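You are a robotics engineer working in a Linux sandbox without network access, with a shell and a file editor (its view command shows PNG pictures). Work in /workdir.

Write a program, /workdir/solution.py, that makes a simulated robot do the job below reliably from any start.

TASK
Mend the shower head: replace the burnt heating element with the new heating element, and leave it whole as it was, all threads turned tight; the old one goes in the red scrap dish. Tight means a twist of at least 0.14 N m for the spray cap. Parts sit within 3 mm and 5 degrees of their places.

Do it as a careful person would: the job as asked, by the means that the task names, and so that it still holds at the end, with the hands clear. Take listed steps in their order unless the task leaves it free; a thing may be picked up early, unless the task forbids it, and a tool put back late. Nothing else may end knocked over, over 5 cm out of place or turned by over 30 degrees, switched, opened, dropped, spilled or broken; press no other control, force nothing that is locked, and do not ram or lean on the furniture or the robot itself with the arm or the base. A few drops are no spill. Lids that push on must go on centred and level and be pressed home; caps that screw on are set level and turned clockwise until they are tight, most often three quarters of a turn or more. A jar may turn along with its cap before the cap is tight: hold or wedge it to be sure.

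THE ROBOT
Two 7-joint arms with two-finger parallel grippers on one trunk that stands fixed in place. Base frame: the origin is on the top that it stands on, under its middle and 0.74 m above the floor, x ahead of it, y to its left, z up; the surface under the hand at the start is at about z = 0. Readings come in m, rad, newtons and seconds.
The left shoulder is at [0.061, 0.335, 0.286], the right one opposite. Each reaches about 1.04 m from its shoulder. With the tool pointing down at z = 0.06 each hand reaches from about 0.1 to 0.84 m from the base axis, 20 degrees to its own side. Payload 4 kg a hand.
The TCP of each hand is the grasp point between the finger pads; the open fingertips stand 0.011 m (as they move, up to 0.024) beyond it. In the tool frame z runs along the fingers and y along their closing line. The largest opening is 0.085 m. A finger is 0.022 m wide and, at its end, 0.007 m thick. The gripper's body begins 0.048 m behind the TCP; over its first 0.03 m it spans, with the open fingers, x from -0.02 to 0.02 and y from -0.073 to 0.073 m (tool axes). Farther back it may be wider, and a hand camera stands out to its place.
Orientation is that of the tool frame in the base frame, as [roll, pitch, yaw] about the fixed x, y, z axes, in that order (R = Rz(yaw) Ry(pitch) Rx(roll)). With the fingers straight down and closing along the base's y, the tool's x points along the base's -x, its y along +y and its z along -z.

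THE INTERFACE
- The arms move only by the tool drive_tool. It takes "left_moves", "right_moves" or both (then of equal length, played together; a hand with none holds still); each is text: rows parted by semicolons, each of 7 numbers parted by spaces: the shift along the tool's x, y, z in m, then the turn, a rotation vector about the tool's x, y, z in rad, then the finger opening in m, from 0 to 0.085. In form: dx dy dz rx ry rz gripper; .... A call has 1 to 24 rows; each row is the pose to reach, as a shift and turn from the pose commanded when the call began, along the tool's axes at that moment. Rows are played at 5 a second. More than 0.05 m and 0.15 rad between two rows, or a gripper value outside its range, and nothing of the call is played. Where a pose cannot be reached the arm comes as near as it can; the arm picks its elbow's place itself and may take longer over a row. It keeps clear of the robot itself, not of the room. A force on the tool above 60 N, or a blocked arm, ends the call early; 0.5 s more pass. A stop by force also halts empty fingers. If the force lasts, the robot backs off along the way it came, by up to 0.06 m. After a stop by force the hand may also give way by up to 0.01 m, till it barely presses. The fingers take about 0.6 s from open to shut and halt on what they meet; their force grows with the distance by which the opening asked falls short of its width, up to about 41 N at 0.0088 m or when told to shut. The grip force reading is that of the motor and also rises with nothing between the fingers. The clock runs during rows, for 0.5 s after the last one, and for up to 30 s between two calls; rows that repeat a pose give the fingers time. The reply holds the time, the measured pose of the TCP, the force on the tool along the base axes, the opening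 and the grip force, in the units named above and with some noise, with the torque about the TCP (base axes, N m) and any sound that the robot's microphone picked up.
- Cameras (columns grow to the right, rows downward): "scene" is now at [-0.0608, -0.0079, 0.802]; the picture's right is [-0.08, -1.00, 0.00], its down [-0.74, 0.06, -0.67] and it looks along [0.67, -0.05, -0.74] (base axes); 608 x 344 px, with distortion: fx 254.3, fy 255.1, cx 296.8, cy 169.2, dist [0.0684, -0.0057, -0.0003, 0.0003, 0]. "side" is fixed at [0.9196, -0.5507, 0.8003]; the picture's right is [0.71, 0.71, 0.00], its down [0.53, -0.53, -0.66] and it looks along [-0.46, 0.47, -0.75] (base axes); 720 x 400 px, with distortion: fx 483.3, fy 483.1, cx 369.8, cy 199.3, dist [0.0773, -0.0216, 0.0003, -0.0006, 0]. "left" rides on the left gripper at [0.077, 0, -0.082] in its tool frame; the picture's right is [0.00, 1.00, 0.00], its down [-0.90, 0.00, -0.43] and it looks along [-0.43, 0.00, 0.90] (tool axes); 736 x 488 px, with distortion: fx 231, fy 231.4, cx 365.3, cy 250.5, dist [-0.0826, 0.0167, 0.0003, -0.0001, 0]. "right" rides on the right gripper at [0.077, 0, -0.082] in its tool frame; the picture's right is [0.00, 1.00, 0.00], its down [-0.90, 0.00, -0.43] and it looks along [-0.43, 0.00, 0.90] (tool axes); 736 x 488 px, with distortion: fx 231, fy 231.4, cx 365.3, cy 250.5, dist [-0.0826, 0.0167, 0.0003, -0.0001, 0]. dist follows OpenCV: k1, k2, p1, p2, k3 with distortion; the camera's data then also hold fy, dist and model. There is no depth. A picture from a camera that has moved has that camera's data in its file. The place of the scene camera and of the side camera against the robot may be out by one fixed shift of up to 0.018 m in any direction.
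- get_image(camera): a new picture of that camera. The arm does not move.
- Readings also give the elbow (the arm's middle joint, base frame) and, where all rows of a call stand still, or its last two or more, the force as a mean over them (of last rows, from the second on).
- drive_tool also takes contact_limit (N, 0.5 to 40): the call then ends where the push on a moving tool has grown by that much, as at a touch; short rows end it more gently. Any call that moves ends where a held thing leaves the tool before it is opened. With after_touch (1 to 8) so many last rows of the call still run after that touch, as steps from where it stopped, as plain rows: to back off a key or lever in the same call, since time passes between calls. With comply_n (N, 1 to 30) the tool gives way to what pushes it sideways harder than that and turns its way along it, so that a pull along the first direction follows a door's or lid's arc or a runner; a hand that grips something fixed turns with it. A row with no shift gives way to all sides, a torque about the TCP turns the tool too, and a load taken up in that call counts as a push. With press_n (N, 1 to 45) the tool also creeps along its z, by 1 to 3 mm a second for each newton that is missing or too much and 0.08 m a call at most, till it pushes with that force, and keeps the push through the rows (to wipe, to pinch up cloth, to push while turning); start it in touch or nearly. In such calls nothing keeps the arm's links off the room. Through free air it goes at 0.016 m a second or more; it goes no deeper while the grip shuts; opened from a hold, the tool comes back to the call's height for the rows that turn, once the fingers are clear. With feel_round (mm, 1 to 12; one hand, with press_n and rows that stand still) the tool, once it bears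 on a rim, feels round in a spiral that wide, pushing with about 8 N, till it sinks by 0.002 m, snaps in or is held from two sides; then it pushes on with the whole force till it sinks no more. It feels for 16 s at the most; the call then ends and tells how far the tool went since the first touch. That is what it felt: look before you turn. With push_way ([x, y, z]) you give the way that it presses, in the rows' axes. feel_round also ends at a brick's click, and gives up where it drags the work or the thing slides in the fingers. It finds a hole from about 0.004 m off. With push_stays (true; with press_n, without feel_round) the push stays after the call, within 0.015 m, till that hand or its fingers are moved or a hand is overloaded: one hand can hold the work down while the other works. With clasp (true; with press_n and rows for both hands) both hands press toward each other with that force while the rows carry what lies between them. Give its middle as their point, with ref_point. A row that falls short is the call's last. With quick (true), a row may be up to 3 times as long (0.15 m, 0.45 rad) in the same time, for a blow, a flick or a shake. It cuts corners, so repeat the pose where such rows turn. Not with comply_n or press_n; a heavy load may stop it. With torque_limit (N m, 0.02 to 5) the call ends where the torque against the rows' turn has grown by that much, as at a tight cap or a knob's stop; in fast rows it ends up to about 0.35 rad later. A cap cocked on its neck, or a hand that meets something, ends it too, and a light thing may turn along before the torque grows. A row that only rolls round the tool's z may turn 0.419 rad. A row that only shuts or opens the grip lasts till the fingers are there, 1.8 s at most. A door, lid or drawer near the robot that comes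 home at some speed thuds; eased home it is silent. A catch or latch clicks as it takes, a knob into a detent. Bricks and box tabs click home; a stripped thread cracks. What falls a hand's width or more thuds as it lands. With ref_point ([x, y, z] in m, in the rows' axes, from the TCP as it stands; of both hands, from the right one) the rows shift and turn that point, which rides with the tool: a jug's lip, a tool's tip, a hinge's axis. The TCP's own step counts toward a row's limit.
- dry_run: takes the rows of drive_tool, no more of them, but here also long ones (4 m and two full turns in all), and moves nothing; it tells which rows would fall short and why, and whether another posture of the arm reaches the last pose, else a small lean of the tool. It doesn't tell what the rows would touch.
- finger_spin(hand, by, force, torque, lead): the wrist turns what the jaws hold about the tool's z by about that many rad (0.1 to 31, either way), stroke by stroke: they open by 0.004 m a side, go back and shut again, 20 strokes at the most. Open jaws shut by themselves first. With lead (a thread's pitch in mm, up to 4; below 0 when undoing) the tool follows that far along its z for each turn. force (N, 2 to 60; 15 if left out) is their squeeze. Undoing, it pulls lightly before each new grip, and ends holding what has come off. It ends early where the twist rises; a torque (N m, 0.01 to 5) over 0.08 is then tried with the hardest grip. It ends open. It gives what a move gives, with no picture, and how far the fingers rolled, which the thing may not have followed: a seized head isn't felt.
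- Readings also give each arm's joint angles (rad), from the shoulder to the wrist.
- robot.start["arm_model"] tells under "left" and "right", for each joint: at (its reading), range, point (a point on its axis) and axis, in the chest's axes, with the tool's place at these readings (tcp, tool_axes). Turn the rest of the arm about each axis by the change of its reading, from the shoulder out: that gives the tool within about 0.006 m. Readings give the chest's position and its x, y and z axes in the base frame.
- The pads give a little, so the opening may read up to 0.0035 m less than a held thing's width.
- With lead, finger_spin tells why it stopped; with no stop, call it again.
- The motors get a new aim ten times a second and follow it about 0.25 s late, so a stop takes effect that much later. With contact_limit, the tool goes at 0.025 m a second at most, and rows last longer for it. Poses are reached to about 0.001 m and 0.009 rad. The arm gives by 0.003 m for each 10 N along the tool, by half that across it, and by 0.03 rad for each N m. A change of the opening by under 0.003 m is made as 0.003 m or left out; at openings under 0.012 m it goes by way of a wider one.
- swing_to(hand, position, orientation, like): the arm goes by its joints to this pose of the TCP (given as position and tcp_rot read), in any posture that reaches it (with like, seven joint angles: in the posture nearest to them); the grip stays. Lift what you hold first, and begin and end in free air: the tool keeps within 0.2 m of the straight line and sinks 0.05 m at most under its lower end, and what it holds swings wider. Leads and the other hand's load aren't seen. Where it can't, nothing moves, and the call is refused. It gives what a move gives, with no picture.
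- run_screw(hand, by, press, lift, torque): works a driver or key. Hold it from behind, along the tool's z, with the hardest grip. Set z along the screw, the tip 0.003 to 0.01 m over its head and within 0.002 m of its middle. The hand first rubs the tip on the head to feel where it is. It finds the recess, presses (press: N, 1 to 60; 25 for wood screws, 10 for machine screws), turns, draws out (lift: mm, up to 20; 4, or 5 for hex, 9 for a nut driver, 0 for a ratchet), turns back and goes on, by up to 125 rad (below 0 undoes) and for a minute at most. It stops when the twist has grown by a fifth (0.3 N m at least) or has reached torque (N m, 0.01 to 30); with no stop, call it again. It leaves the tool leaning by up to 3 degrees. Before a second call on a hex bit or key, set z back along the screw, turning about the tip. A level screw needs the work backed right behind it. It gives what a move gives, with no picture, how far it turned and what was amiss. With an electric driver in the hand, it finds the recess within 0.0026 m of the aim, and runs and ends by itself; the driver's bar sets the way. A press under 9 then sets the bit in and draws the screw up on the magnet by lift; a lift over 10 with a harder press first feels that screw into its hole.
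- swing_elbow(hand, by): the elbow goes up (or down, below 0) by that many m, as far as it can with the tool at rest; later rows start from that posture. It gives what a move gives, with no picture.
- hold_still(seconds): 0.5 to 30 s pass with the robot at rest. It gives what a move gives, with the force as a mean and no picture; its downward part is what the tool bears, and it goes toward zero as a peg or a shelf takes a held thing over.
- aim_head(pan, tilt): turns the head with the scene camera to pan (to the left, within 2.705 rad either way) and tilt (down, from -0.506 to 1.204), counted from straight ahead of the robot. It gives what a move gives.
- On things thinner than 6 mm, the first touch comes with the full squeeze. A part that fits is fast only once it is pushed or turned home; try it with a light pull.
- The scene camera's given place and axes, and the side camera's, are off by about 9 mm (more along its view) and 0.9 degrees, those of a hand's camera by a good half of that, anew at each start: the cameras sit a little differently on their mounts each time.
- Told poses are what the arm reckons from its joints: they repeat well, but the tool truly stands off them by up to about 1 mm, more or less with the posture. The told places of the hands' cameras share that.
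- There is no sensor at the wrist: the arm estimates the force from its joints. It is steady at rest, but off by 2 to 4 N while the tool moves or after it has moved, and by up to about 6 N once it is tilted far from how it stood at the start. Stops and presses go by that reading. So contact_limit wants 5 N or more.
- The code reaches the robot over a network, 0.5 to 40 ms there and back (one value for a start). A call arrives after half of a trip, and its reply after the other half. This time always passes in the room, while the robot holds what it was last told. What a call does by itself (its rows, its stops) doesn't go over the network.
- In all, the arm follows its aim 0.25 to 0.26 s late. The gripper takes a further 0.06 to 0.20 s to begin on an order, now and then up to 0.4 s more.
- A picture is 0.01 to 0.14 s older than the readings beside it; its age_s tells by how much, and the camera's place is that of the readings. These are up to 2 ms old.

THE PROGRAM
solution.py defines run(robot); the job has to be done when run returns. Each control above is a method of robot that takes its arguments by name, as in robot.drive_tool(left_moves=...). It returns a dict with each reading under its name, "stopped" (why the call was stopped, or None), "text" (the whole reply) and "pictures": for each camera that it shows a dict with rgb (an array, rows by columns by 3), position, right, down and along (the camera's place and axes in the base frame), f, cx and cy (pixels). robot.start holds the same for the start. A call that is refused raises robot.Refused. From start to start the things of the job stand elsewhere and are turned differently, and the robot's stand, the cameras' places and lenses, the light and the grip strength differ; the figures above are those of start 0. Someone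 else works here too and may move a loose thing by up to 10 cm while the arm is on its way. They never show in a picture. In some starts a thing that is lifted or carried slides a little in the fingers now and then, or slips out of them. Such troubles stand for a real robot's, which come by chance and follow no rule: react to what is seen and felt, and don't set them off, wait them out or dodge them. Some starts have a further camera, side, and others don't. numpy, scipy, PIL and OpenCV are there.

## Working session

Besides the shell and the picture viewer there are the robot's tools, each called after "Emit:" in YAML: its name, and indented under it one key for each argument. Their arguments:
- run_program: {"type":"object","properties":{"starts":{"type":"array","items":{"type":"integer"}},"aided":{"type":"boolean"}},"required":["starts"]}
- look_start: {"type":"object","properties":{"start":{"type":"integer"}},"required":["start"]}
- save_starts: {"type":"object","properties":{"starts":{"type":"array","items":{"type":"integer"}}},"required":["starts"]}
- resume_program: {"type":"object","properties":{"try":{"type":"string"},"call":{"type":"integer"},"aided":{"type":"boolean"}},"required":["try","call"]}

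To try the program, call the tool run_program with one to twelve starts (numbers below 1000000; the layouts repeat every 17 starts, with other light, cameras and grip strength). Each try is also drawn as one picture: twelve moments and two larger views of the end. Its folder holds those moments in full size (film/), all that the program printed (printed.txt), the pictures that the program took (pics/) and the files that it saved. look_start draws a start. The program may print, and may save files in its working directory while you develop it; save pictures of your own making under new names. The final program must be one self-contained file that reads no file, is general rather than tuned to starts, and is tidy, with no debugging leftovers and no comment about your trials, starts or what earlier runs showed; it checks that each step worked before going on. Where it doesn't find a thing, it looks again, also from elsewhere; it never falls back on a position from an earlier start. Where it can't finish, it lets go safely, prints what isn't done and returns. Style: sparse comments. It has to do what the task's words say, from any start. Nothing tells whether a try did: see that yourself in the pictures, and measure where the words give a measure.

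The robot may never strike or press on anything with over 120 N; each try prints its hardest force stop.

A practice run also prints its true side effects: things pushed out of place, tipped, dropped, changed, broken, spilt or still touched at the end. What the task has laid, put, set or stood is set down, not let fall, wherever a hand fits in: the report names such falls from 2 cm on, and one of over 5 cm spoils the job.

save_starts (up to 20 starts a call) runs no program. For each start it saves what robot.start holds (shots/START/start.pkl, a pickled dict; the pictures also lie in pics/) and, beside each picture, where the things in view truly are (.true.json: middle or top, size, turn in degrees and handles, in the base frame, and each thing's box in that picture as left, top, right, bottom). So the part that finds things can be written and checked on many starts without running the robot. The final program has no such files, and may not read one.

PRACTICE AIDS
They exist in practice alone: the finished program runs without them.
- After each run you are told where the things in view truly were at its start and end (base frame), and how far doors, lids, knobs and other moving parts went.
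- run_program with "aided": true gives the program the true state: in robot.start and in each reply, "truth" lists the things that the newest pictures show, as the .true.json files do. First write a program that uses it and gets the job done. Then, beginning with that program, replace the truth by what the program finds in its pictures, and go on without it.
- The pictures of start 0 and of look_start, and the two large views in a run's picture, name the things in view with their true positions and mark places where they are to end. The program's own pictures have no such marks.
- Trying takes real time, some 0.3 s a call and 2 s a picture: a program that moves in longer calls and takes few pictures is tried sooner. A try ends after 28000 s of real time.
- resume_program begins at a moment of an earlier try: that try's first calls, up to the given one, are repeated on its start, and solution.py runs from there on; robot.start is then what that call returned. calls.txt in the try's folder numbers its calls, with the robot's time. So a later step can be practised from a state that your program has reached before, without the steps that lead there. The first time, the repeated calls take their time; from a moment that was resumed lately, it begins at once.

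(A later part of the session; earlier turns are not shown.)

```bash
cd /workdir/dev && cat src/e_arm.py
```

```text
class Rig:
    """The robot with its latest readings."""

    def __init__(self, robot):
        self.robot, self.reading, self.heard = robot, dict(robot.start), ''
        self.space = Space()
        head = np.array(robot.start['pictures']['scene']['position'])
        self.mast = np.linspace(0.05 * UP, head, 16), np.r_[0.07, 0.06, [0.04] * 13, 0.1]
        self.arms = [Arm(self, side) for side in ('left', 'right')]
        self.arms[0].partner, self.arms[1].partner = self.arms[::-1]

    def call(self, control, **arguments):
        reply = getattr(self.robot, control)(**arguments)
        self.reading.update(reply)
        self.heard += ''.join(line for line in reply['text'].splitlines() if line.startswith('heard'))
        return reply

    def look(self, camera):
        spheres, solids, mount = [self.mast] if camera != 'scene' else [], [], np.zeros(6)
        for arm in self.arms:
            (centres,), radii = arm.spheres()
            if arm.side == camera:
                centres, radii, mount = centres[:ELBOW], radii[:ELBOW], arm.mount
                solids = [solid.moved(arm.position, arm.rotation) for solid in gripper_solids(arm.width)]
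            spheres.append((centres, radii))
        picture = self.call('get_image', camera=camera)['pictures'][camera]
        return View(picture, [np.concatenate(v) for v in zip(*spheres)], solids).mount(mount)


def shortest_path(cost, free):
    """From node 0 to node 1, testing only the edges of promising paths."""
    tested = set()
    for _ in range(900):
        onward = dijkstra(cost, indices=1, return_predecessors=True)[1]
        if onward[0] < 0:
            break
        path = [0]
        while path[-1] != 1:
            path.append(onward[path[-1]])
        blocked = False
        for a, b in set(zip(path, path[1:])) - tested:
            tested.add((a, b))
            if not free(a, b):
                cost[a, b] = cost[b, a] = np.inf
                blocked = True
        if not blocked:
            return path
    return None


def grow_trees(ends, samples, advance):
    """Grows a tree from each end till they meet. `advance` goes as far as it can toward a posture."""
    trees = [[(end,)] for end in ends]
    for count, sample in enumerate(samples):
        for tree in trees[::(-1) ** count]:
            branch = tree[norm((np.array([b[-1] for b in tree]) - sample) * [6, 6, 4, 5, 2, 3, 1], axis=1).argmin()]
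            aim, sample = sample, advance(branch[-1], sample)
            tree.append((*branch, sample))
        if sample is aim:
            return np.array(trees[0][-1][1:] + trees[1][-1][1:-1])
    return np.zeros((0, 7))


class Arm:
    SWIVELS = (0.0, -0.45, 0.45, -0.9, 0.9)
    MARGIN = 0.018

    def __init__(self, rig, side):
        self.rig, self.side, self.chain = rig, side, Chain(rig.robot.start, side)
        self.partner = None
        self.opening = 0.085
        self.load = np.zeros((0, 4))
        self.ledge = np.zeros((0, 3))
        self.mount = np.zeros(6)
        self.random = np.random.default_rng(0)

    def read(self, name):
        return np.array(self.rig.reading[f'{self.side}_{name}'], float)

    position = property(lambda self: self.read('position'))
    rotation = property(lambda self: Rotation.from_euler('xyz', self.read('tcp_rot')).as_matrix())
    yaw = property(lambda self: azimuth(self.rotation[:, 0]))
    joints = property(lambda self: self.read('joint angles'))
    width = property(lambda self: float(self.read('grip_width')))

    def look(self):
        return self.rig.look(self.side)

    def drive(self, rows, **options):
        text = '; '.join(' '.join(f'{v:.5f}' for v in [*row, self.opening]) for row in rows)
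        return self.rig.call('drive_tool', **{f'{self.side}_moves': text}, **options)

    def move(self, position, rotation=None, step=0.03, spin=0.14, **options):
        """Goes straight to a pose; tells whether it was stopped on the way."""
        rotation = self.rotation if rotation is None else rotation
        for _ in range(4):
            way = np.r_[(position - self.position) @ self.rotation, turn_vector(self.rotation.T @ rotation)]
            count = int(max(norm(way[:3]) / step, norm(way[3:]) / spin)) + 1
            reply = self.drive([way * (k + 1) / count for k in range(min(count, 24))], **options)
            if reply['stopped'] or count <= 24:
                break
        return bool(reply['stopped'])

    def settle(self, pose, tip=np.zeros(3)):
        """Goes straight to a pose and trims it till the point `tip` of the tool is in place."""
        self.move(pose.position, pose.rotation, step=0.02)
        for _ in range(4):
            miss = pose.position - self.position + (pose.rotation - self.rotation) @ tip
            if norm(miss * [1, 1, 0.5]) < 0.0003:
                return
            self.move(self.position + 0.75 * miss)
        if norm(miss) > 0.003:
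            raise Trouble(f'the {self.side} hand does not reach its place')

    def grip(self, opening):
        self.opening = opening
        self.drive(np.zeros((2, 6)))
        return self.width

    def posture(self, pose):
        return self.chain.inverse(pose.position[None], pose.rotation[None], np.array([pose.swivel]))[0]

    def spheres(self, joints=None, opening=None):
        joints = self.joints if joints is None else joints
        on_tool = np.r_[hand_spheres(self.width if opening is None else opening), self.load]
        return self.chain.spheres(np.atleast_2d(joints), on_tool)

    def clearance(self, joints, opening=None, touch=(), beside=None):
        """Least gap for each posture. Fingers and load may meet the things in `touch`."""
        centres, radii = self.spheres(joints, opening)
        tips = len(radii) - 4 - len(self.load)

        def apart(group, others, bulk):
            return (cdist(centres[:, group].reshape(-1, 3), others) - bulk).min(1, initial=1).reshape(len(centres), -1) - radii[group]

        (others,), bulk = self.partner.spheres() if beside is None else beside
        own = norm(centres[:, HAND:, None] - centres[:, None, :ELBOW], axis=3) - radii[:ELBOW]
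        gaps = [self.rig.space.distance(centres[:, ELBOW:tips], ()) - radii[ELBOW:tips],
                self.rig.space.distance(centres[:, tips:], touch) - radii[tips:],
                apart(slice(UPPER_ARM, None), others[HAND:], bulk[HAND:]) * (2.5 if touch else 1),
                apart(slice(UPPER_ARM, None), np.r_[others[:HAND], self.rig.mast[0]], np.r_[bulk[:HAND], self.rig.mast[1]]),
                own.min(2) - radii[HAND:]]
        if len(self.ledge):
            # The upper arm may come about as near to a ledge as it does when it turns upright.
            upright = norm((self.ledge - self.chain.shoulder)[:, :2], axis=1).min() - 0.081
            gaps.append(0.04 + 6 * (apart(slice(SHOULDER, ELBOW), self.ledge, 0) - min(upright, 0.025)))
        return np.hstack(gaps).min(1)

    def note_ledge(self, views):
        """A dark top that shows beside the shoulder is taken to be at the worst height."""
        grid = plane(self.chain.shoulder + 0.04 * UP, 0.3, 0.005)
        seen = np.array([view.sees(grid) for view in views])
        dark = np.array([view.sample(cv2.blur(view.mask('black') * 1.0, (5, 5)), grid) > 0.5 for view in views])
        top = seen.any(0) & (dark | ~seen).all(0) & (self.rig.space.distance(grid, ()) < 0.02)
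        top = large_parts(ndimage.binary_opening(top, np.ones((3, 3))), 500)
        self.ledge = grid[top & ~ndimage.binary_erosion(top)]

    def rank(self, poses, shifts=((0,),), **surroundings):
        """Those poses that the arm can take when raised by each of the shifts, the easiest first."""
        poses = [Pose(p.position, p.rotation, p.cost + 0.3 * abs(s), s) for p in poses for s in self.SWIVELS]
        for shift in shifts:
            if not poses:
                break
            batch = Pose(*map(np.array, zip(*[(p.position, p.rotation, p.cost, p.swivel) for p in poses]))).raised(*shift)
            joints = self.chain.inverse(batch.position, batch.rotation, batch.swivel)
            slack, gaps = self.chain.slack(joints), np.zeros(len(poses))
            if (slack > 0.04).any():
                gaps[slack > 0.04] = self.clearance(joints[slack > 0.04], **surroundings)
            strain = 2 * (0.3 - slack).clip(0) + 1200 * (0.04 - gaps).clip(0) ** 2 + 0.03 * abs(joints - self.joints).max(1)
            for pose, cost in zip(poses, strain):
                pose.cost += cost / len(shifts)
            poses = [pose for pose, gap in zip(poses, gaps) if gap > 0.003]
        return sorted(poses, key=lambda pose: pose.cost)

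    def choose(self, *options, **surroundings):
        ranked = self.rank(*options, **surroundings)
        if not ranked:
            raise Trouble(f'the {self.side} hand has no room to get there')
        return ranked[0]

    def stopovers(self, ends, wild=False, count=700):
        """Random free postures round the way between two others."""
        uniform, normal = self.random.uniform, self.random.normal
        share = uniform(-0.5, 1.5, (count, 1)).clip(0, 1)
        between = ends[0] + share * (ends[1] - ends[0])
        if not len(self.load):
            between[::3, 0] = uniform(*np.sort(ends[:, 0]), count)[::3]
        position, rotation, _, _ = self.chain.forward(between)
        shift = uniform([-0.3, -0.3, 0], [0.3, 0.3, 0.4], (count, 3)) * uniform(0, 1, (count, 3))
        spread = uniform(0.1, 1, (count, 1))
        twist = turn(spread ** 2 * normal(0, [0.6 * wild, 0.6 * wild, 1], (count, 3)))
        stops = self.chain.inverse(position + spread * shift, twist @ rotation, between[:, 2] * self.chain.signs[2] + normal(0, 0.3 * wild, count))
        stops = stops[self.chain.slack(stops) > 0.06]
        return stops[self.clearance(stops) > 0.6 * self.MARGIN][:150] if len(stops) else stops

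    def route(self, goal):
        """Postures between here and the goal that straight joint moves join without collision."""
        ends = np.array([self.joints, self.posture(goal)])
        gaps = self.clearance(ends)

        def advance(a, b):
            line = np.linspace(a, b, int(norm((a - b) * [6, 6, 4, 5, 2, 3, 1]) / 0.11) + 2)
            need = np.minimum((gaps - 0.003 + 2 * margin * cdist(line, ends)).min(1), margin)
            for k in range(1, len(line), 24):
                tight = self.clearance(line[k:k + 24]) < need[k:k + 24]
                if tight.any():
                    return line[max(k + tight.argmax() - 3, 0)]
            return b

        for margin, tries in zip(self.MARGIN * np.array([1, 1, 1, 0.6]), (0, 0, 3, 12)):
            samples = [stop for _ in range(tries) for stop in self.stopovers(ends, wild=not len(self.load))]
            nodes = np.r_[ends, grow_trees(ends, samples, advance), self.stopovers(ends)[:20 if tries else None]]
            tcp = self.chain.forward(nodes)[0]
            path = shortest_path(cdist(tcp, tcp) + 0.06 * cdist(nodes, nodes) + 0.03, lambda a, b: (advance(nodes[a], nodes[b]) == nodes[b]).all())
            if path:
                return nodes[path[1:]]
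        raise Trouble(f'the {self.side} arm finds no free way')

    def swing(self, joints, pose=None, splits=3):
        position, rotation = (pose.position, pose.rotation) if pose else (v[0] for v in self.chain.forward(joints[None])[:2])
        try:
            reply = self.rig.call('swing_to', hand=self.side, position=position.tolist(), like=joints.tolist(),
                                  orientation=Rotation.from_matrix(rotation).as_euler('xyz').tolist())
        except self.rig.robot.Refused:
            if not splits:
                raise Trouble(f'the {self.side} arm cannot swing there') from None
            self.swing((self.joints + joints) / 2, None, splits - 1)
            return self.swing(joints, pose, splits - 1)
        if reply['stopped']:
            raise Trouble(f'the {self.side} arm was stopped on its way')

    def go(self, pose):
        *stops, last = self.route(pose)
        for joints in stops:
            self.swing(joints)
        if abs(last - self.joints).max() < 0.2:
            self.move(pose.position, pose.rotation)
        else:
            self.swing(last, pose)

    def twist_room(self, sense, **surroundings):
        """How far the tool can turn about the vertical from here, counter-clockwise for sense 1."""
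        path = self.chain.rolled(self.joints, 0.05 * sense, 110)
        slack, gaps = self.chain.slack(path), self.clearance(path, **surroundings)
        fine = (slack >= min(0.08, slack[0] - 0.01)) & (gaps >= min(0.008, gaps[0] - 0.002))
        return 0.05 * (np.r_[fine, False].argmin() - 1)

    def twist(self, angle, pitch=0.0, step=0.3, **options):
        """Turns counter-clockwise and rises along a thread. Any push is built up first."""
        shares = np.linspace(0, 1, int(abs(angle) / step) + 2)[1:]
        shares = np.r_[np.zeros(4 if 'press_n' in options else 0), shares]
        return self.drive(np.outer(shares, [0, 0, -angle * pitch / (2 * PI), 0, 0, -angle]), **options)

    def rest_pose(self, angle=None):
        """High up with the upper arm upright, by default turned to the arm's own side."""
        angle = 1.2 * np.sign(self.chain.shoulder[1]) if angle is None else angle
        return Pose(at_height(self.chain.shoulder, 0.6) + 0.33 * heading(angle), downward(angle, 0.3, angle + PI))

    def rise(self):
        """Up and in from the start pose, before anything is known about the room."""
        out = at_height(self.position - self.chain.shoulder, 0)
        self.move(at_height(self.position, max(self.position[2], 0.38)), step=0.045)
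        self.move(at_height(self.chain.shoulder + out * min(1, 0.44 / norm(out)), 0.53),
                  turn(0.3 * heading(azimuth(out) - PI / 2)) @ self.rotation, step=0.045)
```

```bash
cd /workdir/dev && cat src/f_things.py
```

```text
class Thing:
    """A thing on the table; `position` is the middle of its foot."""

    def __init__(self, name, colour, solids):
        self.name, self.colour, self.solids = name, colour, solids
        self.radius = norm(solids[0].points[:, :2], axis=1).max()
        self.height = max(solid.points[:, 2].max() for solid in solids)
        self.position, self.rotation = np.zeros(3), np.eye(3)

    yaw = property(lambda self: azimuth(self.rotation[:, 0]))
    middle = property(lambda self: self.position + self.rotation[:, 2] * self.height / 2)

    def stand(self, position, yaw):
        self.position, self.rotation = position, turn(yaw * UP)

    def pillars(self):
        """Tops and radii of upright cylinders that hold it."""
        return [(self.middle + UP * self.height / 2, self.radius)]

    def likely_places(self, view):
        """Where it was, and where patches of its colour are."""
        rise = 0.6 * self.height * UP
        return [self.position] + [place - rise for place, _ in patches([view], self.colour, self.radius, self.position + rise, 0.16)[:3]]

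    def match(self, view, place):
        return match_outline(view, self.solids, Pose(place, turn(self.yaw * UP)), SHIFTS[:2])

    def sight(self, view):
        """Its likeliest pose, and how much of what should show there does."""
        return max((self.match(view, place) for place in self.likely_places(view)), key=lambda found: found[1])


class Dish(Thing):
    def __init__(self, name, colour, side, height, contrast):
        corners = box(*[(0.015 - side / 2, side / 2 - 0.015)] * 2, [0])
        super().__init__(name, colour, [Solid(np.concatenate([c + cylinder(0.015, 0.002, height) for c in corners]), 'red', contrast)])

    def match(self, view, place):
        return match_any_yaw(view, self.solids, place, around(3) / 4, np.r_[SHIFTS[:2], SPIN])


class Part(Thing):
    """`width` is gripped with the TCP `hold` above the foot; in the body the foot is at `seat`."""

    def __init__(self, name, colour, solids, width, hold, seat=0.0, snaps=False):
        super().__init__(name, colour, solids)
        self.width, self.hold, self.seat, self.snaps = width, hold, seat, snaps
        self.opening = width + 0.018
        self.grasp = None

    def grasps(self, leans=(0.0,)):
        return [Pose(self.position + self.hold * UP, downward(yaw)) for yaw in around(24)]

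    def span(self, rotation):
        return self.width

    def seat_yaws(self):
        return around(24)

    def tool_pose(self, position, rotation, cost=0.0):
        """Where the tool has to be to bring the held part to a pose."""
        tool = rotation @ self.grasp.rotation.T
        return Pose(position - tool @ self.grasp.position, tool, cost)

    def outline(self):
        """Centres of 1 cm spheres round its top and foot."""
        rings = np.concatenate([top + (radius - 0.008) * heading(around(8)) for top, radius in self.pillars()])
        return np.r_[rings - 0.009 * UP, rings * [1, 1, 0] + (self.position[2] + 0.009) * UP]


class Cap(Part):
    FACE = 0.038

    def __init__(self):
        solids = [Solid(np.r_[cylinder(0.06, 0, 0.018), cylinder(0.055, self.FACE)]), Solid(cylinder(0.022, self.FACE, 0.056))]
        super().__init__('spray cap', 'white', solids, 0.044, 0.0625, 0.056)
        self.holes = None

    def sight(self, view, freedoms=SHIFTS):
        face, self.holes = match_holes(view, Pose(self.position + self.FACE * self.rotation[:, 2], self.rotation), freedoms)
        return Pose(face.position - self.FACE * face.rotation[:, 2], face.rotation), len(self.holes) / 50


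class Disc(Part):
    def __init__(self):
        solids = [Solid(cylinder(0.042, 0, 0.003), 'warmth', -0.15), Solid(cylinder(0.011, 0.003, 0.016))]
        super().__init__('baffle disc', 'grey', solids, 0.022, 0.0295, 0.084)


class Chamber(Part):
    def __init__(self):
        solids = [Solid(cylinder(*size), 'warmth', -0.4) for size in ((0.022, 0, 0.048), (0.005, 0.048, 0.057))]
        super().__init__('heating chamber', 'blue', solids, 0.044, 0.054, 0.036, snaps=True)


class Element(Part):
    def __init__(self, name, colour, *look):
        foot, head = box((-0.012, 0.012), (-0.007, 0.007), (0, 0.01)), box((-0.01, 0.01), (-0.007, 0.007), (0.03, 0.043))
        coil = Solid(cylinder(0.009, 0.01, 0.03), *(look if colour == 'black' else ()))
        super().__init__(name, colour, [Solid(foot, *look), coil, Solid(head, *look)], 0.014, 0.0535, 0.036, snaps=True)

    def match(self, view, place):
        return match_any_yaw(view, self.solids, place, self.yaw + around(6) / 2 - PI / 2, np.r_[SHIFTS[:2], SPIN])

    def grasps(self, leans=(0.0,)):
        poses = []
        for quarter, lean in product(range(4), leans):
            yaw = self.yaw + quarter * PI / 2
            rotation = downward(yaw, lean, yaw + PI)
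            position = self.position + (self.hold - 0.016) * UP - 0.016 * rotation[:, 2]
            poses.append(Pose(position, rotation, 2 * abs(lean) + 2 * bool(lean) + 0.3 * (quarter % 2)))
        return poses

    def span(self, rotation):
        return 0.02 if abs(rotation[:, 1] @ self.rotation[:, 0]) > 0.7 else self.width

    def seat_yaws(self):
        return around(2)


class Body(Part):
    """The shower head with the parts that are in it. It is carried by the knob of its cap."""

    PITCH, THREAD = 0.003, 3 * PI

    def __init__(self, parts):
        self.barrel = Solid(np.r_[cylinder(0.05, 0), cylinder(0.059, 0.015, 0.056)])
        self.rims = [Solid(cylinder(radius, z), 'light', contrast, flat=True) for radius, z, contrast in
                     ((0.055, 0.065, 0.1), (0.05, 0.065, -0.1), (0.026, 0.043, 0.06), (0.0235, 0.043, -0.06))]
        pipe = cylinder(0.0115, -0.125, -0.075)[:, ::-1] + 0.024 * UP
        wires = [np.r_[box([0.064], (y - 0.0015, y + 0.0015), [0.014]), box([0.079], (1.8 * y - 0.0015, 1.8 * y + 0.0015), [0.014])]
                 for y in (-0.005, 0, 0.005)]
        self.leads = [Solid(pipe, 'warmth', -0.15)] + [Solid(wire, 'red', c) for wire, c in zip(wires, (0.25, 0.25, -0.2))]
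        super().__init__('shower head', 'white', [self.barrel, *self.rims, *self.leads], 0.044, 0.1185)
        self.parts = parts

    def sight(self, view):
        if self.parts and isinstance(self.parts[-1], Cap):
            pose, share = self.parts[-1].sight(view)
        else:
            pose, share = super().sight(view)
        pose, seen = match_any_yaw(view, self.leads + self.bulk(), at_height(pose.position, 0), self.yaw + around(12), SPIN)
        return Pose(pose.position, pose.rotation if seen > 0.25 else self.rotation, seen), share

    def match(self, view, place):
        return match_outline(view, self.rims + self.bulk(), Pose(place, turn(self.yaw * UP)), SHIFTS[:2])

    def bulk(self):
        return [self.barrel] + [solid.moved(part.seat * UP, shown=False) for part in self.parts for solid in part.solids]

    def stand(self, position, yaw):
        super().stand(position, yaw)
        for part in self.parts:
            part.stand(at_height(position, part.seat), yaw)

    def pillars(self):
        pipe_and_wires = [(self.position + self.rotation @ [x, 0, 0.035], 0.018) for x in (-0.11, -0.08, 0.07)]
        return super().pillars() + pipe_and_wires + [pillar for part in self.parts for pillar in part.pillars()]

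    def rim_poses(self):
        """Poses in which both open fingertips bear on the rim, near enough to its middle not to tip it."""
        poses = []
        for side, (lean, roll) in product(around(24), [(0.9, 0), (1.05, 0), (1.15, PI), (1.3, PI)]):
            rotation = downward(side + roll, lean, side)
            edge = np.array([0.011 * np.cos(roll), 0, fingertip(0.085)])
            poses.append(Pose(at_height(self.position, self.height) + 0.026 * heading(side) - rotation @ edge, rotation, 0.5 * lean))
        return poses
```

```bash
cd /workdir/dev && cat src/h_job.py
```

```text
class Job:
    LEANS = (0.0, 0.3, -0.3, 0.5, -0.5, 0.7, 0.9)

    def __init__(self, robot):
        self.rig = Rig(robot)
        self.space = self.rig.space
        self.dish = Dish('scrap dish', 'red', 0.09, 0.025, 0.4)
        self.tray = Dish('tray', 'green', 0.14, 0.012, -0.3)
        self.cap, self.disc, self.chamber = Cap(), Disc(), Chamber()
        self.old = Element('burnt element', 'black', 'light', -0.4)
        self.new = Element('new element', 'orange', 'warmth', 0.4)
        self.body = Body([self.old, self.chamber, self.disc, self.cap])
        self.space.things = [self.body, self.dish, self.tray, self.new]
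        self.main = self.helper = self.home = None
        self.lane, self.done = [], 0

    def survey(self):
        rig = self.rig
        for arm in rig.arms:
            arm.rise()
        shoulders = {}
        for arm in sorted(rig.arms, key=lambda arm: -abs(arm.position[1])):
            arm.go(arm.rest_pose(azimuth(arm.position - arm.chain.shoulder)))
            arm.go(arm.rest_pose())
            shoulders[arm] = [arm.look()]
            arm.grip(0)
            shoulders[arm].append(arm.look())
            arm.grip(0.085)
        far = []
        for pan in (-0.8, 0.8, 0.0):
            rig.call('aim_head', pan=pan, tilt=1.0)
            far.append(rig.look('scene'))
        near = sum(shoulders.values(), [])
        for view in far + near:
            view.learn_table(plane(np.array([0.2, 0, 0]), 0.2, 0.02))
        for arm, views in shoulders.items():
            arm.note_ledge(views)
        wanted = [(self.body, 0.055, 0.06), (self.tray, 0.068, 0.006), (self.dish, 0.042, 0.015)]
        for thing, radius, z in wanted:
            thing.position = at_height(best_spot(far, thing.colour, radius, np.array([0.2, 0, z]), 0.85)[0], 0)
        self.main, self.helper = sorted(rig.arms, key=lambda arm: abs(norm((self.body.position - arm.chain.shoulder)[:2]) - 0.46))
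        for arm, things in ((self.helper, [self.body, self.tray]), (self.main, [self.dish, self.tray, self.body])):
            near += [self.overlook(arm, thing.position) for thing in things]
            if arm is self.helper:
                arm.go(arm.rest_pose())
        wood = np.concatenate([thing.position + 0.12 * heading(around(30)) for thing, _, _ in wanted])
        for view in far + near:
            view.learn_table(wood)
        for thing, radius, z in wanted:
            place, score = best_spot(near[-3:], thing.colour, radius, at_height(thing.position, z), 0.25)
            thing.position = at_height(place, 0)
        for view in far + near:
            self.space.carve(view, 7 if view in far else 4, self.body.position)
        self.space.wood[norm(self.space.ground - self.body.position, axis=2) < 0.125] += 0.01
        self.space.refresh()
        self.new.position = at_height(self.tray.position, 0.004)
        self.find(near[-1], self.body)
        self.find(near[-2], self.new)
        self.home = Pose(self.body.position, self.body.rotation)

    def overlook(self, arm, place):
        out = azimuth(place - arm.chain.shoulder)
        arm.go(arm.choose([Pose(at_height(place, z) - back * heading(out), downward(out, lean, out + PI), 8 * abs(back) + abs(lean - 0.45) - 4 * z)
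                           for back, lean, z in product(np.arange(-0.2, 0.6, 0.05), (0, 0.45, 0.8), (0.53, 0.6, 0.67))]))
        return arm.look()

    def locate(self, arm, thing):
        before = thing.position
        self.find(arm.look(), thing)
        return norm(thing.position - before)

    def contacts(self, *things):
        return [*things, self.body, self.tray, self.dish]

    def approach(self, arm, thing, poses, rise, back, **surroundings):
        """Looks at a thing from near one of `poses()` till it stays put; gives that pose."""
        for _ in range(5):
            pose = arm.choose(poses(), [(0, 0), (rise, back)], touch=self.contacts(thing), **surroundings)
            arm.go(pose.raised(rise, back))
            if self.locate(arm, thing) < 0.015:
                return min(poses(), key=lambda other: norm(other.rotation - pose.rotation) + norm(other.position - pose.position))
        raise Trouble(f'the {thing.name} does not stay in one place')

    def calibrate(self, arm):
        arm.grip(0.085)
        pose = self.approach(arm, self.body, self.cap.grasps, 0.05, 0)
        for angle, rise, back in ((0, 0.09, 0.08), (-2.0, 0.06, 0.04), (2.0, 0.06, 0.04), (0, 0.03, 0.07), (0, 0.02, 0)):
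            yaw = azimuth(pose.rotation[:, 0]) + angle
            arm.go(arm.choose([Pose(p.position, p.rotation, abs(wrap(azimuth(p.rotation[:, 0]) - yaw))).raised(rise, back) for p in self.cap.grasps()], touch=self.contacts()))
            arm.look()

    def close_on(self, arm, part, pose):
        arm.move(at_height(pose.position, max(arm.position[2], pose.position[2])), pose.rotation)
        arm.settle(pose)
        if abs(arm.grip(0) - part.width) > 0.004:
            raise Trouble(f'the grip missed the {part.name}')
        offset, rotation = (part.position - arm.position) @ arm.rotation, pose.rotation.T @ part.rotation
        part.grasp = Pose(offset * [1, 0, 1], rotation)
        arm.look()

    def carry(self, arm, part):
        centres = (part.outline() - arm.position) @ arm.rotation
        arm.load = np.column_stack([centres, np.full(len(centres), 0.01)])
        (self.body.parts if part in self.body.parts else self.space.things).remove(part)

    def take(self, arm, part, leans=(0.0,)):
        arm.grip(part.opening)
        pose = self.approach(arm, part, lambda: part.grasps(leans), 0.04, 0.03)
        self.close_on(arm, part, pose)
        self.carry(arm, part)
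        arm.move(arm.position + 0.035 * UP, step=0.012)

    def release(self, arm, part, rise=0.045):
        part.position = arm.position + arm.rotation @ part.grasp.position
        part.rotation = arm.rotation @ part.grasp.rotation
        arm.grip(part.opening)
        arm.load = arm.load[:0]
        if part not in self.body.parts:
            self.space.things.append(part)
        arm.move(arm.position + rise * UP, step=0.02)

    def free_places(self, part, reach, spacing):
        """Bare places on the table with their costs, near the shower head and in the main arm's reach."""
        edge, bare = self.space.table()
        ground = self.space.ground
        distance = lambda point: norm((ground - point)[..., :2], axis=2)
        away = np.min([distance(top) - radius for thing in self.space.things if thing is not part for top, radius in thing.pillars()], 0)
        room = np.min([edge - 0.03, bare - 0.008, away], 0) - max(part.radius, 0.03)
        cost = 3 * distance(self.body.position) + 25 * (0.04 - room).clip(0) + 10 * (0.14 - edge).clip(0)
        cost += sum(20 * (0.1 + part.radius - distance(point)).clip(0) for point in self.lane)
        out = distance(self.main.chain.shoulder)
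        cost[(room < 0.01) | (out < reach[0]) | (out > reach[1])] = np.inf
        while np.isfinite(cost.min()):
            place = ground.reshape(-1, 3)[cost.argmin()]
            yield place, cost.min()
            cost[distance(place) < spacing] = np.inf

    def lower(self, arm, pose):
        arm.go(pose.raised(0.035))
        arm.look()
        arm.move(pose.position + 0.012 * UP, pose.rotation)
        if not arm.move(pose.position - 0.008 * UP, pose.rotation, step=0.002, contact_limit=5):
            raise Trouble('there is nothing to set it on')

    def set_down(self, arm, part, poses):
        self.lower(arm, arm.choose(poses, [(0,), (0.045, 0.03)], touch=[part]))
        self.release(arm, part)
        part.stand(at_height(part.position, 0), part.yaw)

    def park(self, arm, part):
        yaw = azimuth((arm.rotation @ part.grasp.rotation)[:, 0])
        self.set_down(arm, part, [part.tool_pose(place, turn((yaw + angle) * UP), cost + 0.1 * abs(wrap(angle)))
                                  for (place, cost), angle in product(self.free_places(part, (0.28, 0.67), 0.04), around(6))])

    def bring_near(self):
        """Moves the shower head to where the arm is strong enough to pull and both hands have room."""
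        arm, body, home = self.main, self.body, self.home
        sites = [(place, cost + 1) for place, cost in self.free_places(body, (0.32, 0.5), 0.06)][:10]
        sites.append((home.position, 40 * max(norm((home.position - arm.chain.shoulder)[:2]) - 0.5, 0)))
        options, parts = [], body.parts
        body.parts = [self.chamber]
        for place, cost in sites:
            body.stand(place, body.yaw)
            options += [(cost + strain, place, hold) for strain, _, hold in self.pull_plans(self.chamber)[:1]]
        body.parts = parts
        body.stand(home.position, body.yaw)
        if not options:
            raise Trouble('there is no place to work at')
        _, place, hold = min(options, key=lambda option: option[0])
        self.lane = [hold.raised(0, out=out).position for out in (0.06, 0.12, 0.18)]
        if place is not home.position:
            self.take(arm, body)
            self.set_down(arm, body, [body.tool_pose(place, turn(angle * UP) @ home.rotation, 0.3 * abs(wrap(angle))) for angle in around(18)])

    def put_back(self):
        arm, body, home = self.main, self.body, self.home
        if norm(body.position - home.position) > 0.02 or norm(turn_vector(body.rotation.T @ home.rotation)) > 0.2:
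            self.take(arm, body)
            self.set_down(arm, body, [body.tool_pose(home.position, turn(angle * UP) @ home.rotation, 9 * abs(angle)) for angle in (0, 0.2, -0.2)])

    def discard(self, arm, part):
        def poses():
            return [part.tool_pose(at_height(self.dish.position, 0.004 + 0.012 * abs(lean)), turn(yaw * UP) @ turn([0, lean, 0]), 5 * abs(lean))
                    for yaw, lean in product(around(16), (0, 0.15, -0.15, 0.3, -0.3, 0.45, -0.45))]
        self.lower(arm, self.approach(arm, self.dish, poses, 0.05, 0))
        self.release(arm, part)
        part.stand(at_height(part.position, 0.004), part.yaw)

    def screw(self, angle, press, step=0.3):
        """Turns the gripped cap counter-clockwise by an angle, with new grips as needed."""
        arm, sense = self.main, np.sign(angle)
        around_cap = dict(opening=self.cap.opening, touch=self.contacts())
        for _ in range(12):
            room = arm.twist_room(sense, **around_cap)
            if room < min(abs(angle), 0.6):
                self.regrip(sense, abs(angle) - room + 0.5)
                room = arm.twist_room(sense, **around_cap)
            stroke, yaw = sense * min(room, abs(angle), 19 * step), arm.yaw
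            arm.twist(stroke, Body.PITCH, step, press_n=press)
            angle -= stroke + wrap(arm.yaw - yaw - stroke)
            if sense * angle < 0.08:
                return
        raise Trouble('the wrist has no room to turn the cap')

    def regrip(self, sense, angle):
        arm = self.main
        place = arm.position
        arm.move(place + (0.0003 * max(arm.read('force')[2], 0)) * UP)
        arm.grip(self.cap.opening)
        arm.twist(-sense * min(angle, arm.twist_room(-sense, touch=self.contacts())), step=0.38)
        arm.settle(Pose(place, downward(arm.yaw)))
        if abs(arm.grip(0) - self.cap.width) > 0.004:
            raise Trouble('the grip missed the spray cap')

    def unscrew(self):
        arm, cap = self.main, self.cap
        arm.grip(cap.opening)
        pose = self.approach(arm, self.body, cap.grasps, 0.035, 0)
        arm.twist(-arm.twist_room(-1, touch=self.contacts()) + 0.2, step=0.38)
        self.locate(arm, self.body)
        self.close_on(arm, cap, Pose(cap.grasps()[0].position, downward(arm.yaw)))
        self.screw(0.6, 30, 0.1)
        self.locate(arm, self.body)
        self.screw(Body.THREAD + 0.3, 10)
        self.locate(arm, self.body)
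        self.carry(arm, cap)
        arm.move(at_height(arm.position, 0.185), step=0.012)

    def pull_plans(self, part):
        """Costs of grips on a part with holds on the rim that go with them, the best first."""
        arm, plans, contacts = self.main, [], self.contacts()
        shifts = [(0.002,), (0.015, 0, 0.04)]
        post = [v[..., :SHOULDER, :] if v.ndim > 1 else v[:SHOULDER] for v in arm.spheres()]
        rim = self.body.rim_poses()
        holds = self.helper.rank(rim, shifts, opening=0.085, touch=contacts, beside=post)
        rim = [pose for pose in rim if any(hold.position is pose.position for hold in holds[:80])]
        for pose in arm.rank(part.grasps(), [(0,), (0.06,)], opening=part.opening, touch=contacts)[:30]:
            if not holds or plans and pose.cost + holds[0].cost > plans[0][0] - 0.2:
                break
            centres, radii = arm.spheres([arm.posture(pose.raised(rise)) for rise in (0, 0.03, 0.06)], part.opening)
            for hold in self.helper.rank(rim, shifts, opening=0.085, touch=contacts, beside=(centres.reshape(1, -1, 3), np.tile(radii, 3)))[:1]:
                plans = sorted(plans + [(pose.cost + hold.cost, pose, hold)], key=lambda plan: plan[0])
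        return plans

    def hold_down(self, part):
        """Brings the main hand over a part and presses the body on the table with the other."""
        arm, helper = self.main, self.helper
        arm.grip(part.opening)
        helper.grip(0.085)
        for _ in range(5):
            place, plans = self.body.position, self.pull_plans(part)
            if not plans:
                break
            _, pose, hold = plans[0]
            arm.go(pose.raised(0.04))
            if self.locate(arm, self.body) > 0.01:
                continue
            helper.go(hold.raised(0.015, out=0.04))
            if self.locate(arm, self.body) > 0.01:
                helper.go(helper.rest_pose())
                continue
            hold.position = hold.position + self.body.position - place
            helper.move(hold.position + 0.008 * UP, hold.rotation, step=0.015)
            helper.move(hold.position - 0.008 * UP, hold.rotation, step=0.0015, contact_limit=6)
            helper.drive(np.zeros((8, 6)), press_n=40 if part is self.chamber else 25, push_way=(-UP @ helper.rotation).tolist(), push_stays=True)
            self.locate(arm, self.body)
            return min(part.grasps(), key=lambda other: norm(other.rotation - pose.rotation)), hold
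        raise Trouble('the two hands have no room at the shower head')

    def pull(self, part):
        arm, helper = self.main, self.helper
        pose, hold = self.hold_down(part)
        self.close_on(arm, part, pose)
        self.rig.heard = ''
        for _ in range(12):
            arm.move(arm.position + 0.002 * UP, step=0.002)
            if 'pop' in self.rig.heard:
                break
        else:
            raise Trouble(f'the {part.name} does not come off')
        self.carry(arm, part)
        arm.move(at_height(arm.position, part.hold + 0.096), step=0.012)
        helper.move(helper.position + 0.024 * UP, step=0.004)
        helper.move(hold.raised(0.015, out=0.04).position, hold.rotation)
        helper.go(helper.rest_pose())

    def fit(self, part):
        arm, body = self.main, self.body
        unwound = Body.THREAD * (part is self.cap)
        lift = Body.PITCH * unwound / (2 * PI) + 0.001 * part.snaps

        def poses():
            return [part.tool_pose(at_height(body.position, part.seat + lift), turn((body.yaw + unwound + angle) * UP), 0.3 * bool(angle))
                    for angle in part.seat_yaws()]
        clear = max([body.height] + [other.seat + other.height for other in self.body.parts]) + 0.02 - part.seat - lift
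        pose = self.approach(arm, body, poses, clear, 0.02 + part.radius)
        arm.move(pose.position + clear * UP, pose.rotation)
        arm.look()
        for hop in [np.zeros(3), *0.002 * heading(around(4))]:
            arm.settle(Pose(pose.position + hop + 0.012 * UP, pose.rotation), part.grasp.position)
            arm.move(pose.position + hop - 0.004 * UP, pose.rotation, step=0.002, contact_limit=6)
            if arm.position[2] > pose.position[2] + 0.0035:
                arm.drive(np.zeros((5, 6)), press_n=8, feel_round=3)
            if arm.position[2] < pose.position[2] + 0.0035:
                break
            arm.move(arm.position + 0.006 * UP)
        else:
            raise Trouble(f'the {part.name} does not go in')
        self.body.parts.append(part)
        if part.snaps:
            self.rig.heard = ''
            self.press((12, 22))
        if part is not self.cap:
            self.release(arm, part)
            body.stand(body.position, body.yaw)
            self.locate(arm, body)
        if part.snaps and 'snap' not in self.rig.heard:
            opening = max(part.width - 0.024, 0)
            arm.grip(opening)
            top = at_height(body.position, part.seat + min(part.height, 0.048) + fingertip(opening))
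            arm.settle(Pose(top + 0.012 * UP, pose.rotation))
            arm.move(top - 0.004 * UP, pose.rotation, step=0.002, contact_limit=6)
            self.press((30, 38, 45))
            arm.move(top + 0.035 * UP)
            arm.grip(part.opening)
            self.locate(arm, body)

    def press(self, forces):
        arm = self.main
        for force in forces:
            if 'snap' not in self.rig.heard:
                arm.drive(np.zeros((5, 6)), press_n=force)
        arm.move(arm.position + (0.0003 * max(arm.read('force')[2], 0)) * UP)

    def tighten(self):
        arm = self.main
        self.screw(0.6 - Body.THREAD, 10)
        self.locate(arm, self.body)
        for _ in range(4):
            yaw = self.body.yaw
            self.screw(-0.45, 30, 0.1)
            self.locate(arm, self.body)
            if wrap(yaw - self.body.yaw) > 0.1:
                break
        arm.move(arm.position + (0.0003 * max(arm.read('force')[2], 0)) * UP)
        self.release(arm, self.cap)
        self.locate(arm, self.body)

    def fetch(self):
        new = self.new
        options = [(pose.cost + 2 * (arm is self.helper), pose, arm) for arm in self.rig.arms
                   for pose in arm.rank(new.grasps(self.LEANS), [(0, 0), (0.04, 0.03)], opening=new.opening, touch=self.contacts(new),
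                                        beside=arm.partner.spheres(arm.partner.posture(arm.partner.rest_pose())))[:1]]
        if not options:
            raise Trouble('the new element is out of reach')
        _, pose, arm = min(options, key=lambda option: option[0])
        if arm is self.helper or pose.rotation[2, 2] > -0.99:
            arm.partner.go(arm.partner.rest_pose())
            self.take(arm, new, self.LEANS)
            self.park(arm, new)
            self.helper.go(self.helper.rest_pose())

    def remove(self, part):
        if part is self.cap:
            self.unscrew()
        elif part.snaps:
            self.pull(part)
        else:
            self.take(self.main, part)
        (self.discard if part is self.old else self.park)(self.main, part)

    def mount(self, part):
        self.take(self.main, part)
        self.fit(part)

    def steps(self):
        return [('find the things', self.survey),
                ('calibrate the camera', lambda: self.calibrate(self.main)),
                ('make room', self.bring_near),
                ('fetch the new element', self.fetch),
                *[(f'take out the {part.name}', partial(self.remove, part)) for part in (self.cap, self.disc, self.chamber, self.old)],
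                *[(f'put in the {part.name}', partial(self.mount, part)) for part in (self.new, self.chamber, self.disc, self.cap)],
                ('tighten the cap', self.tighten),
                ('put the shower head back', self.put_back),
                ('clear the hands', lambda: self.main.go(self.main.rest_pose()))]

    def run(self):
        for name, step in self.steps()[self.done:]:
            self.attempt(step)
            self.done += 1

    def attempt(self, step):
        step()


def run(robot):
    Job(robot).run()
```

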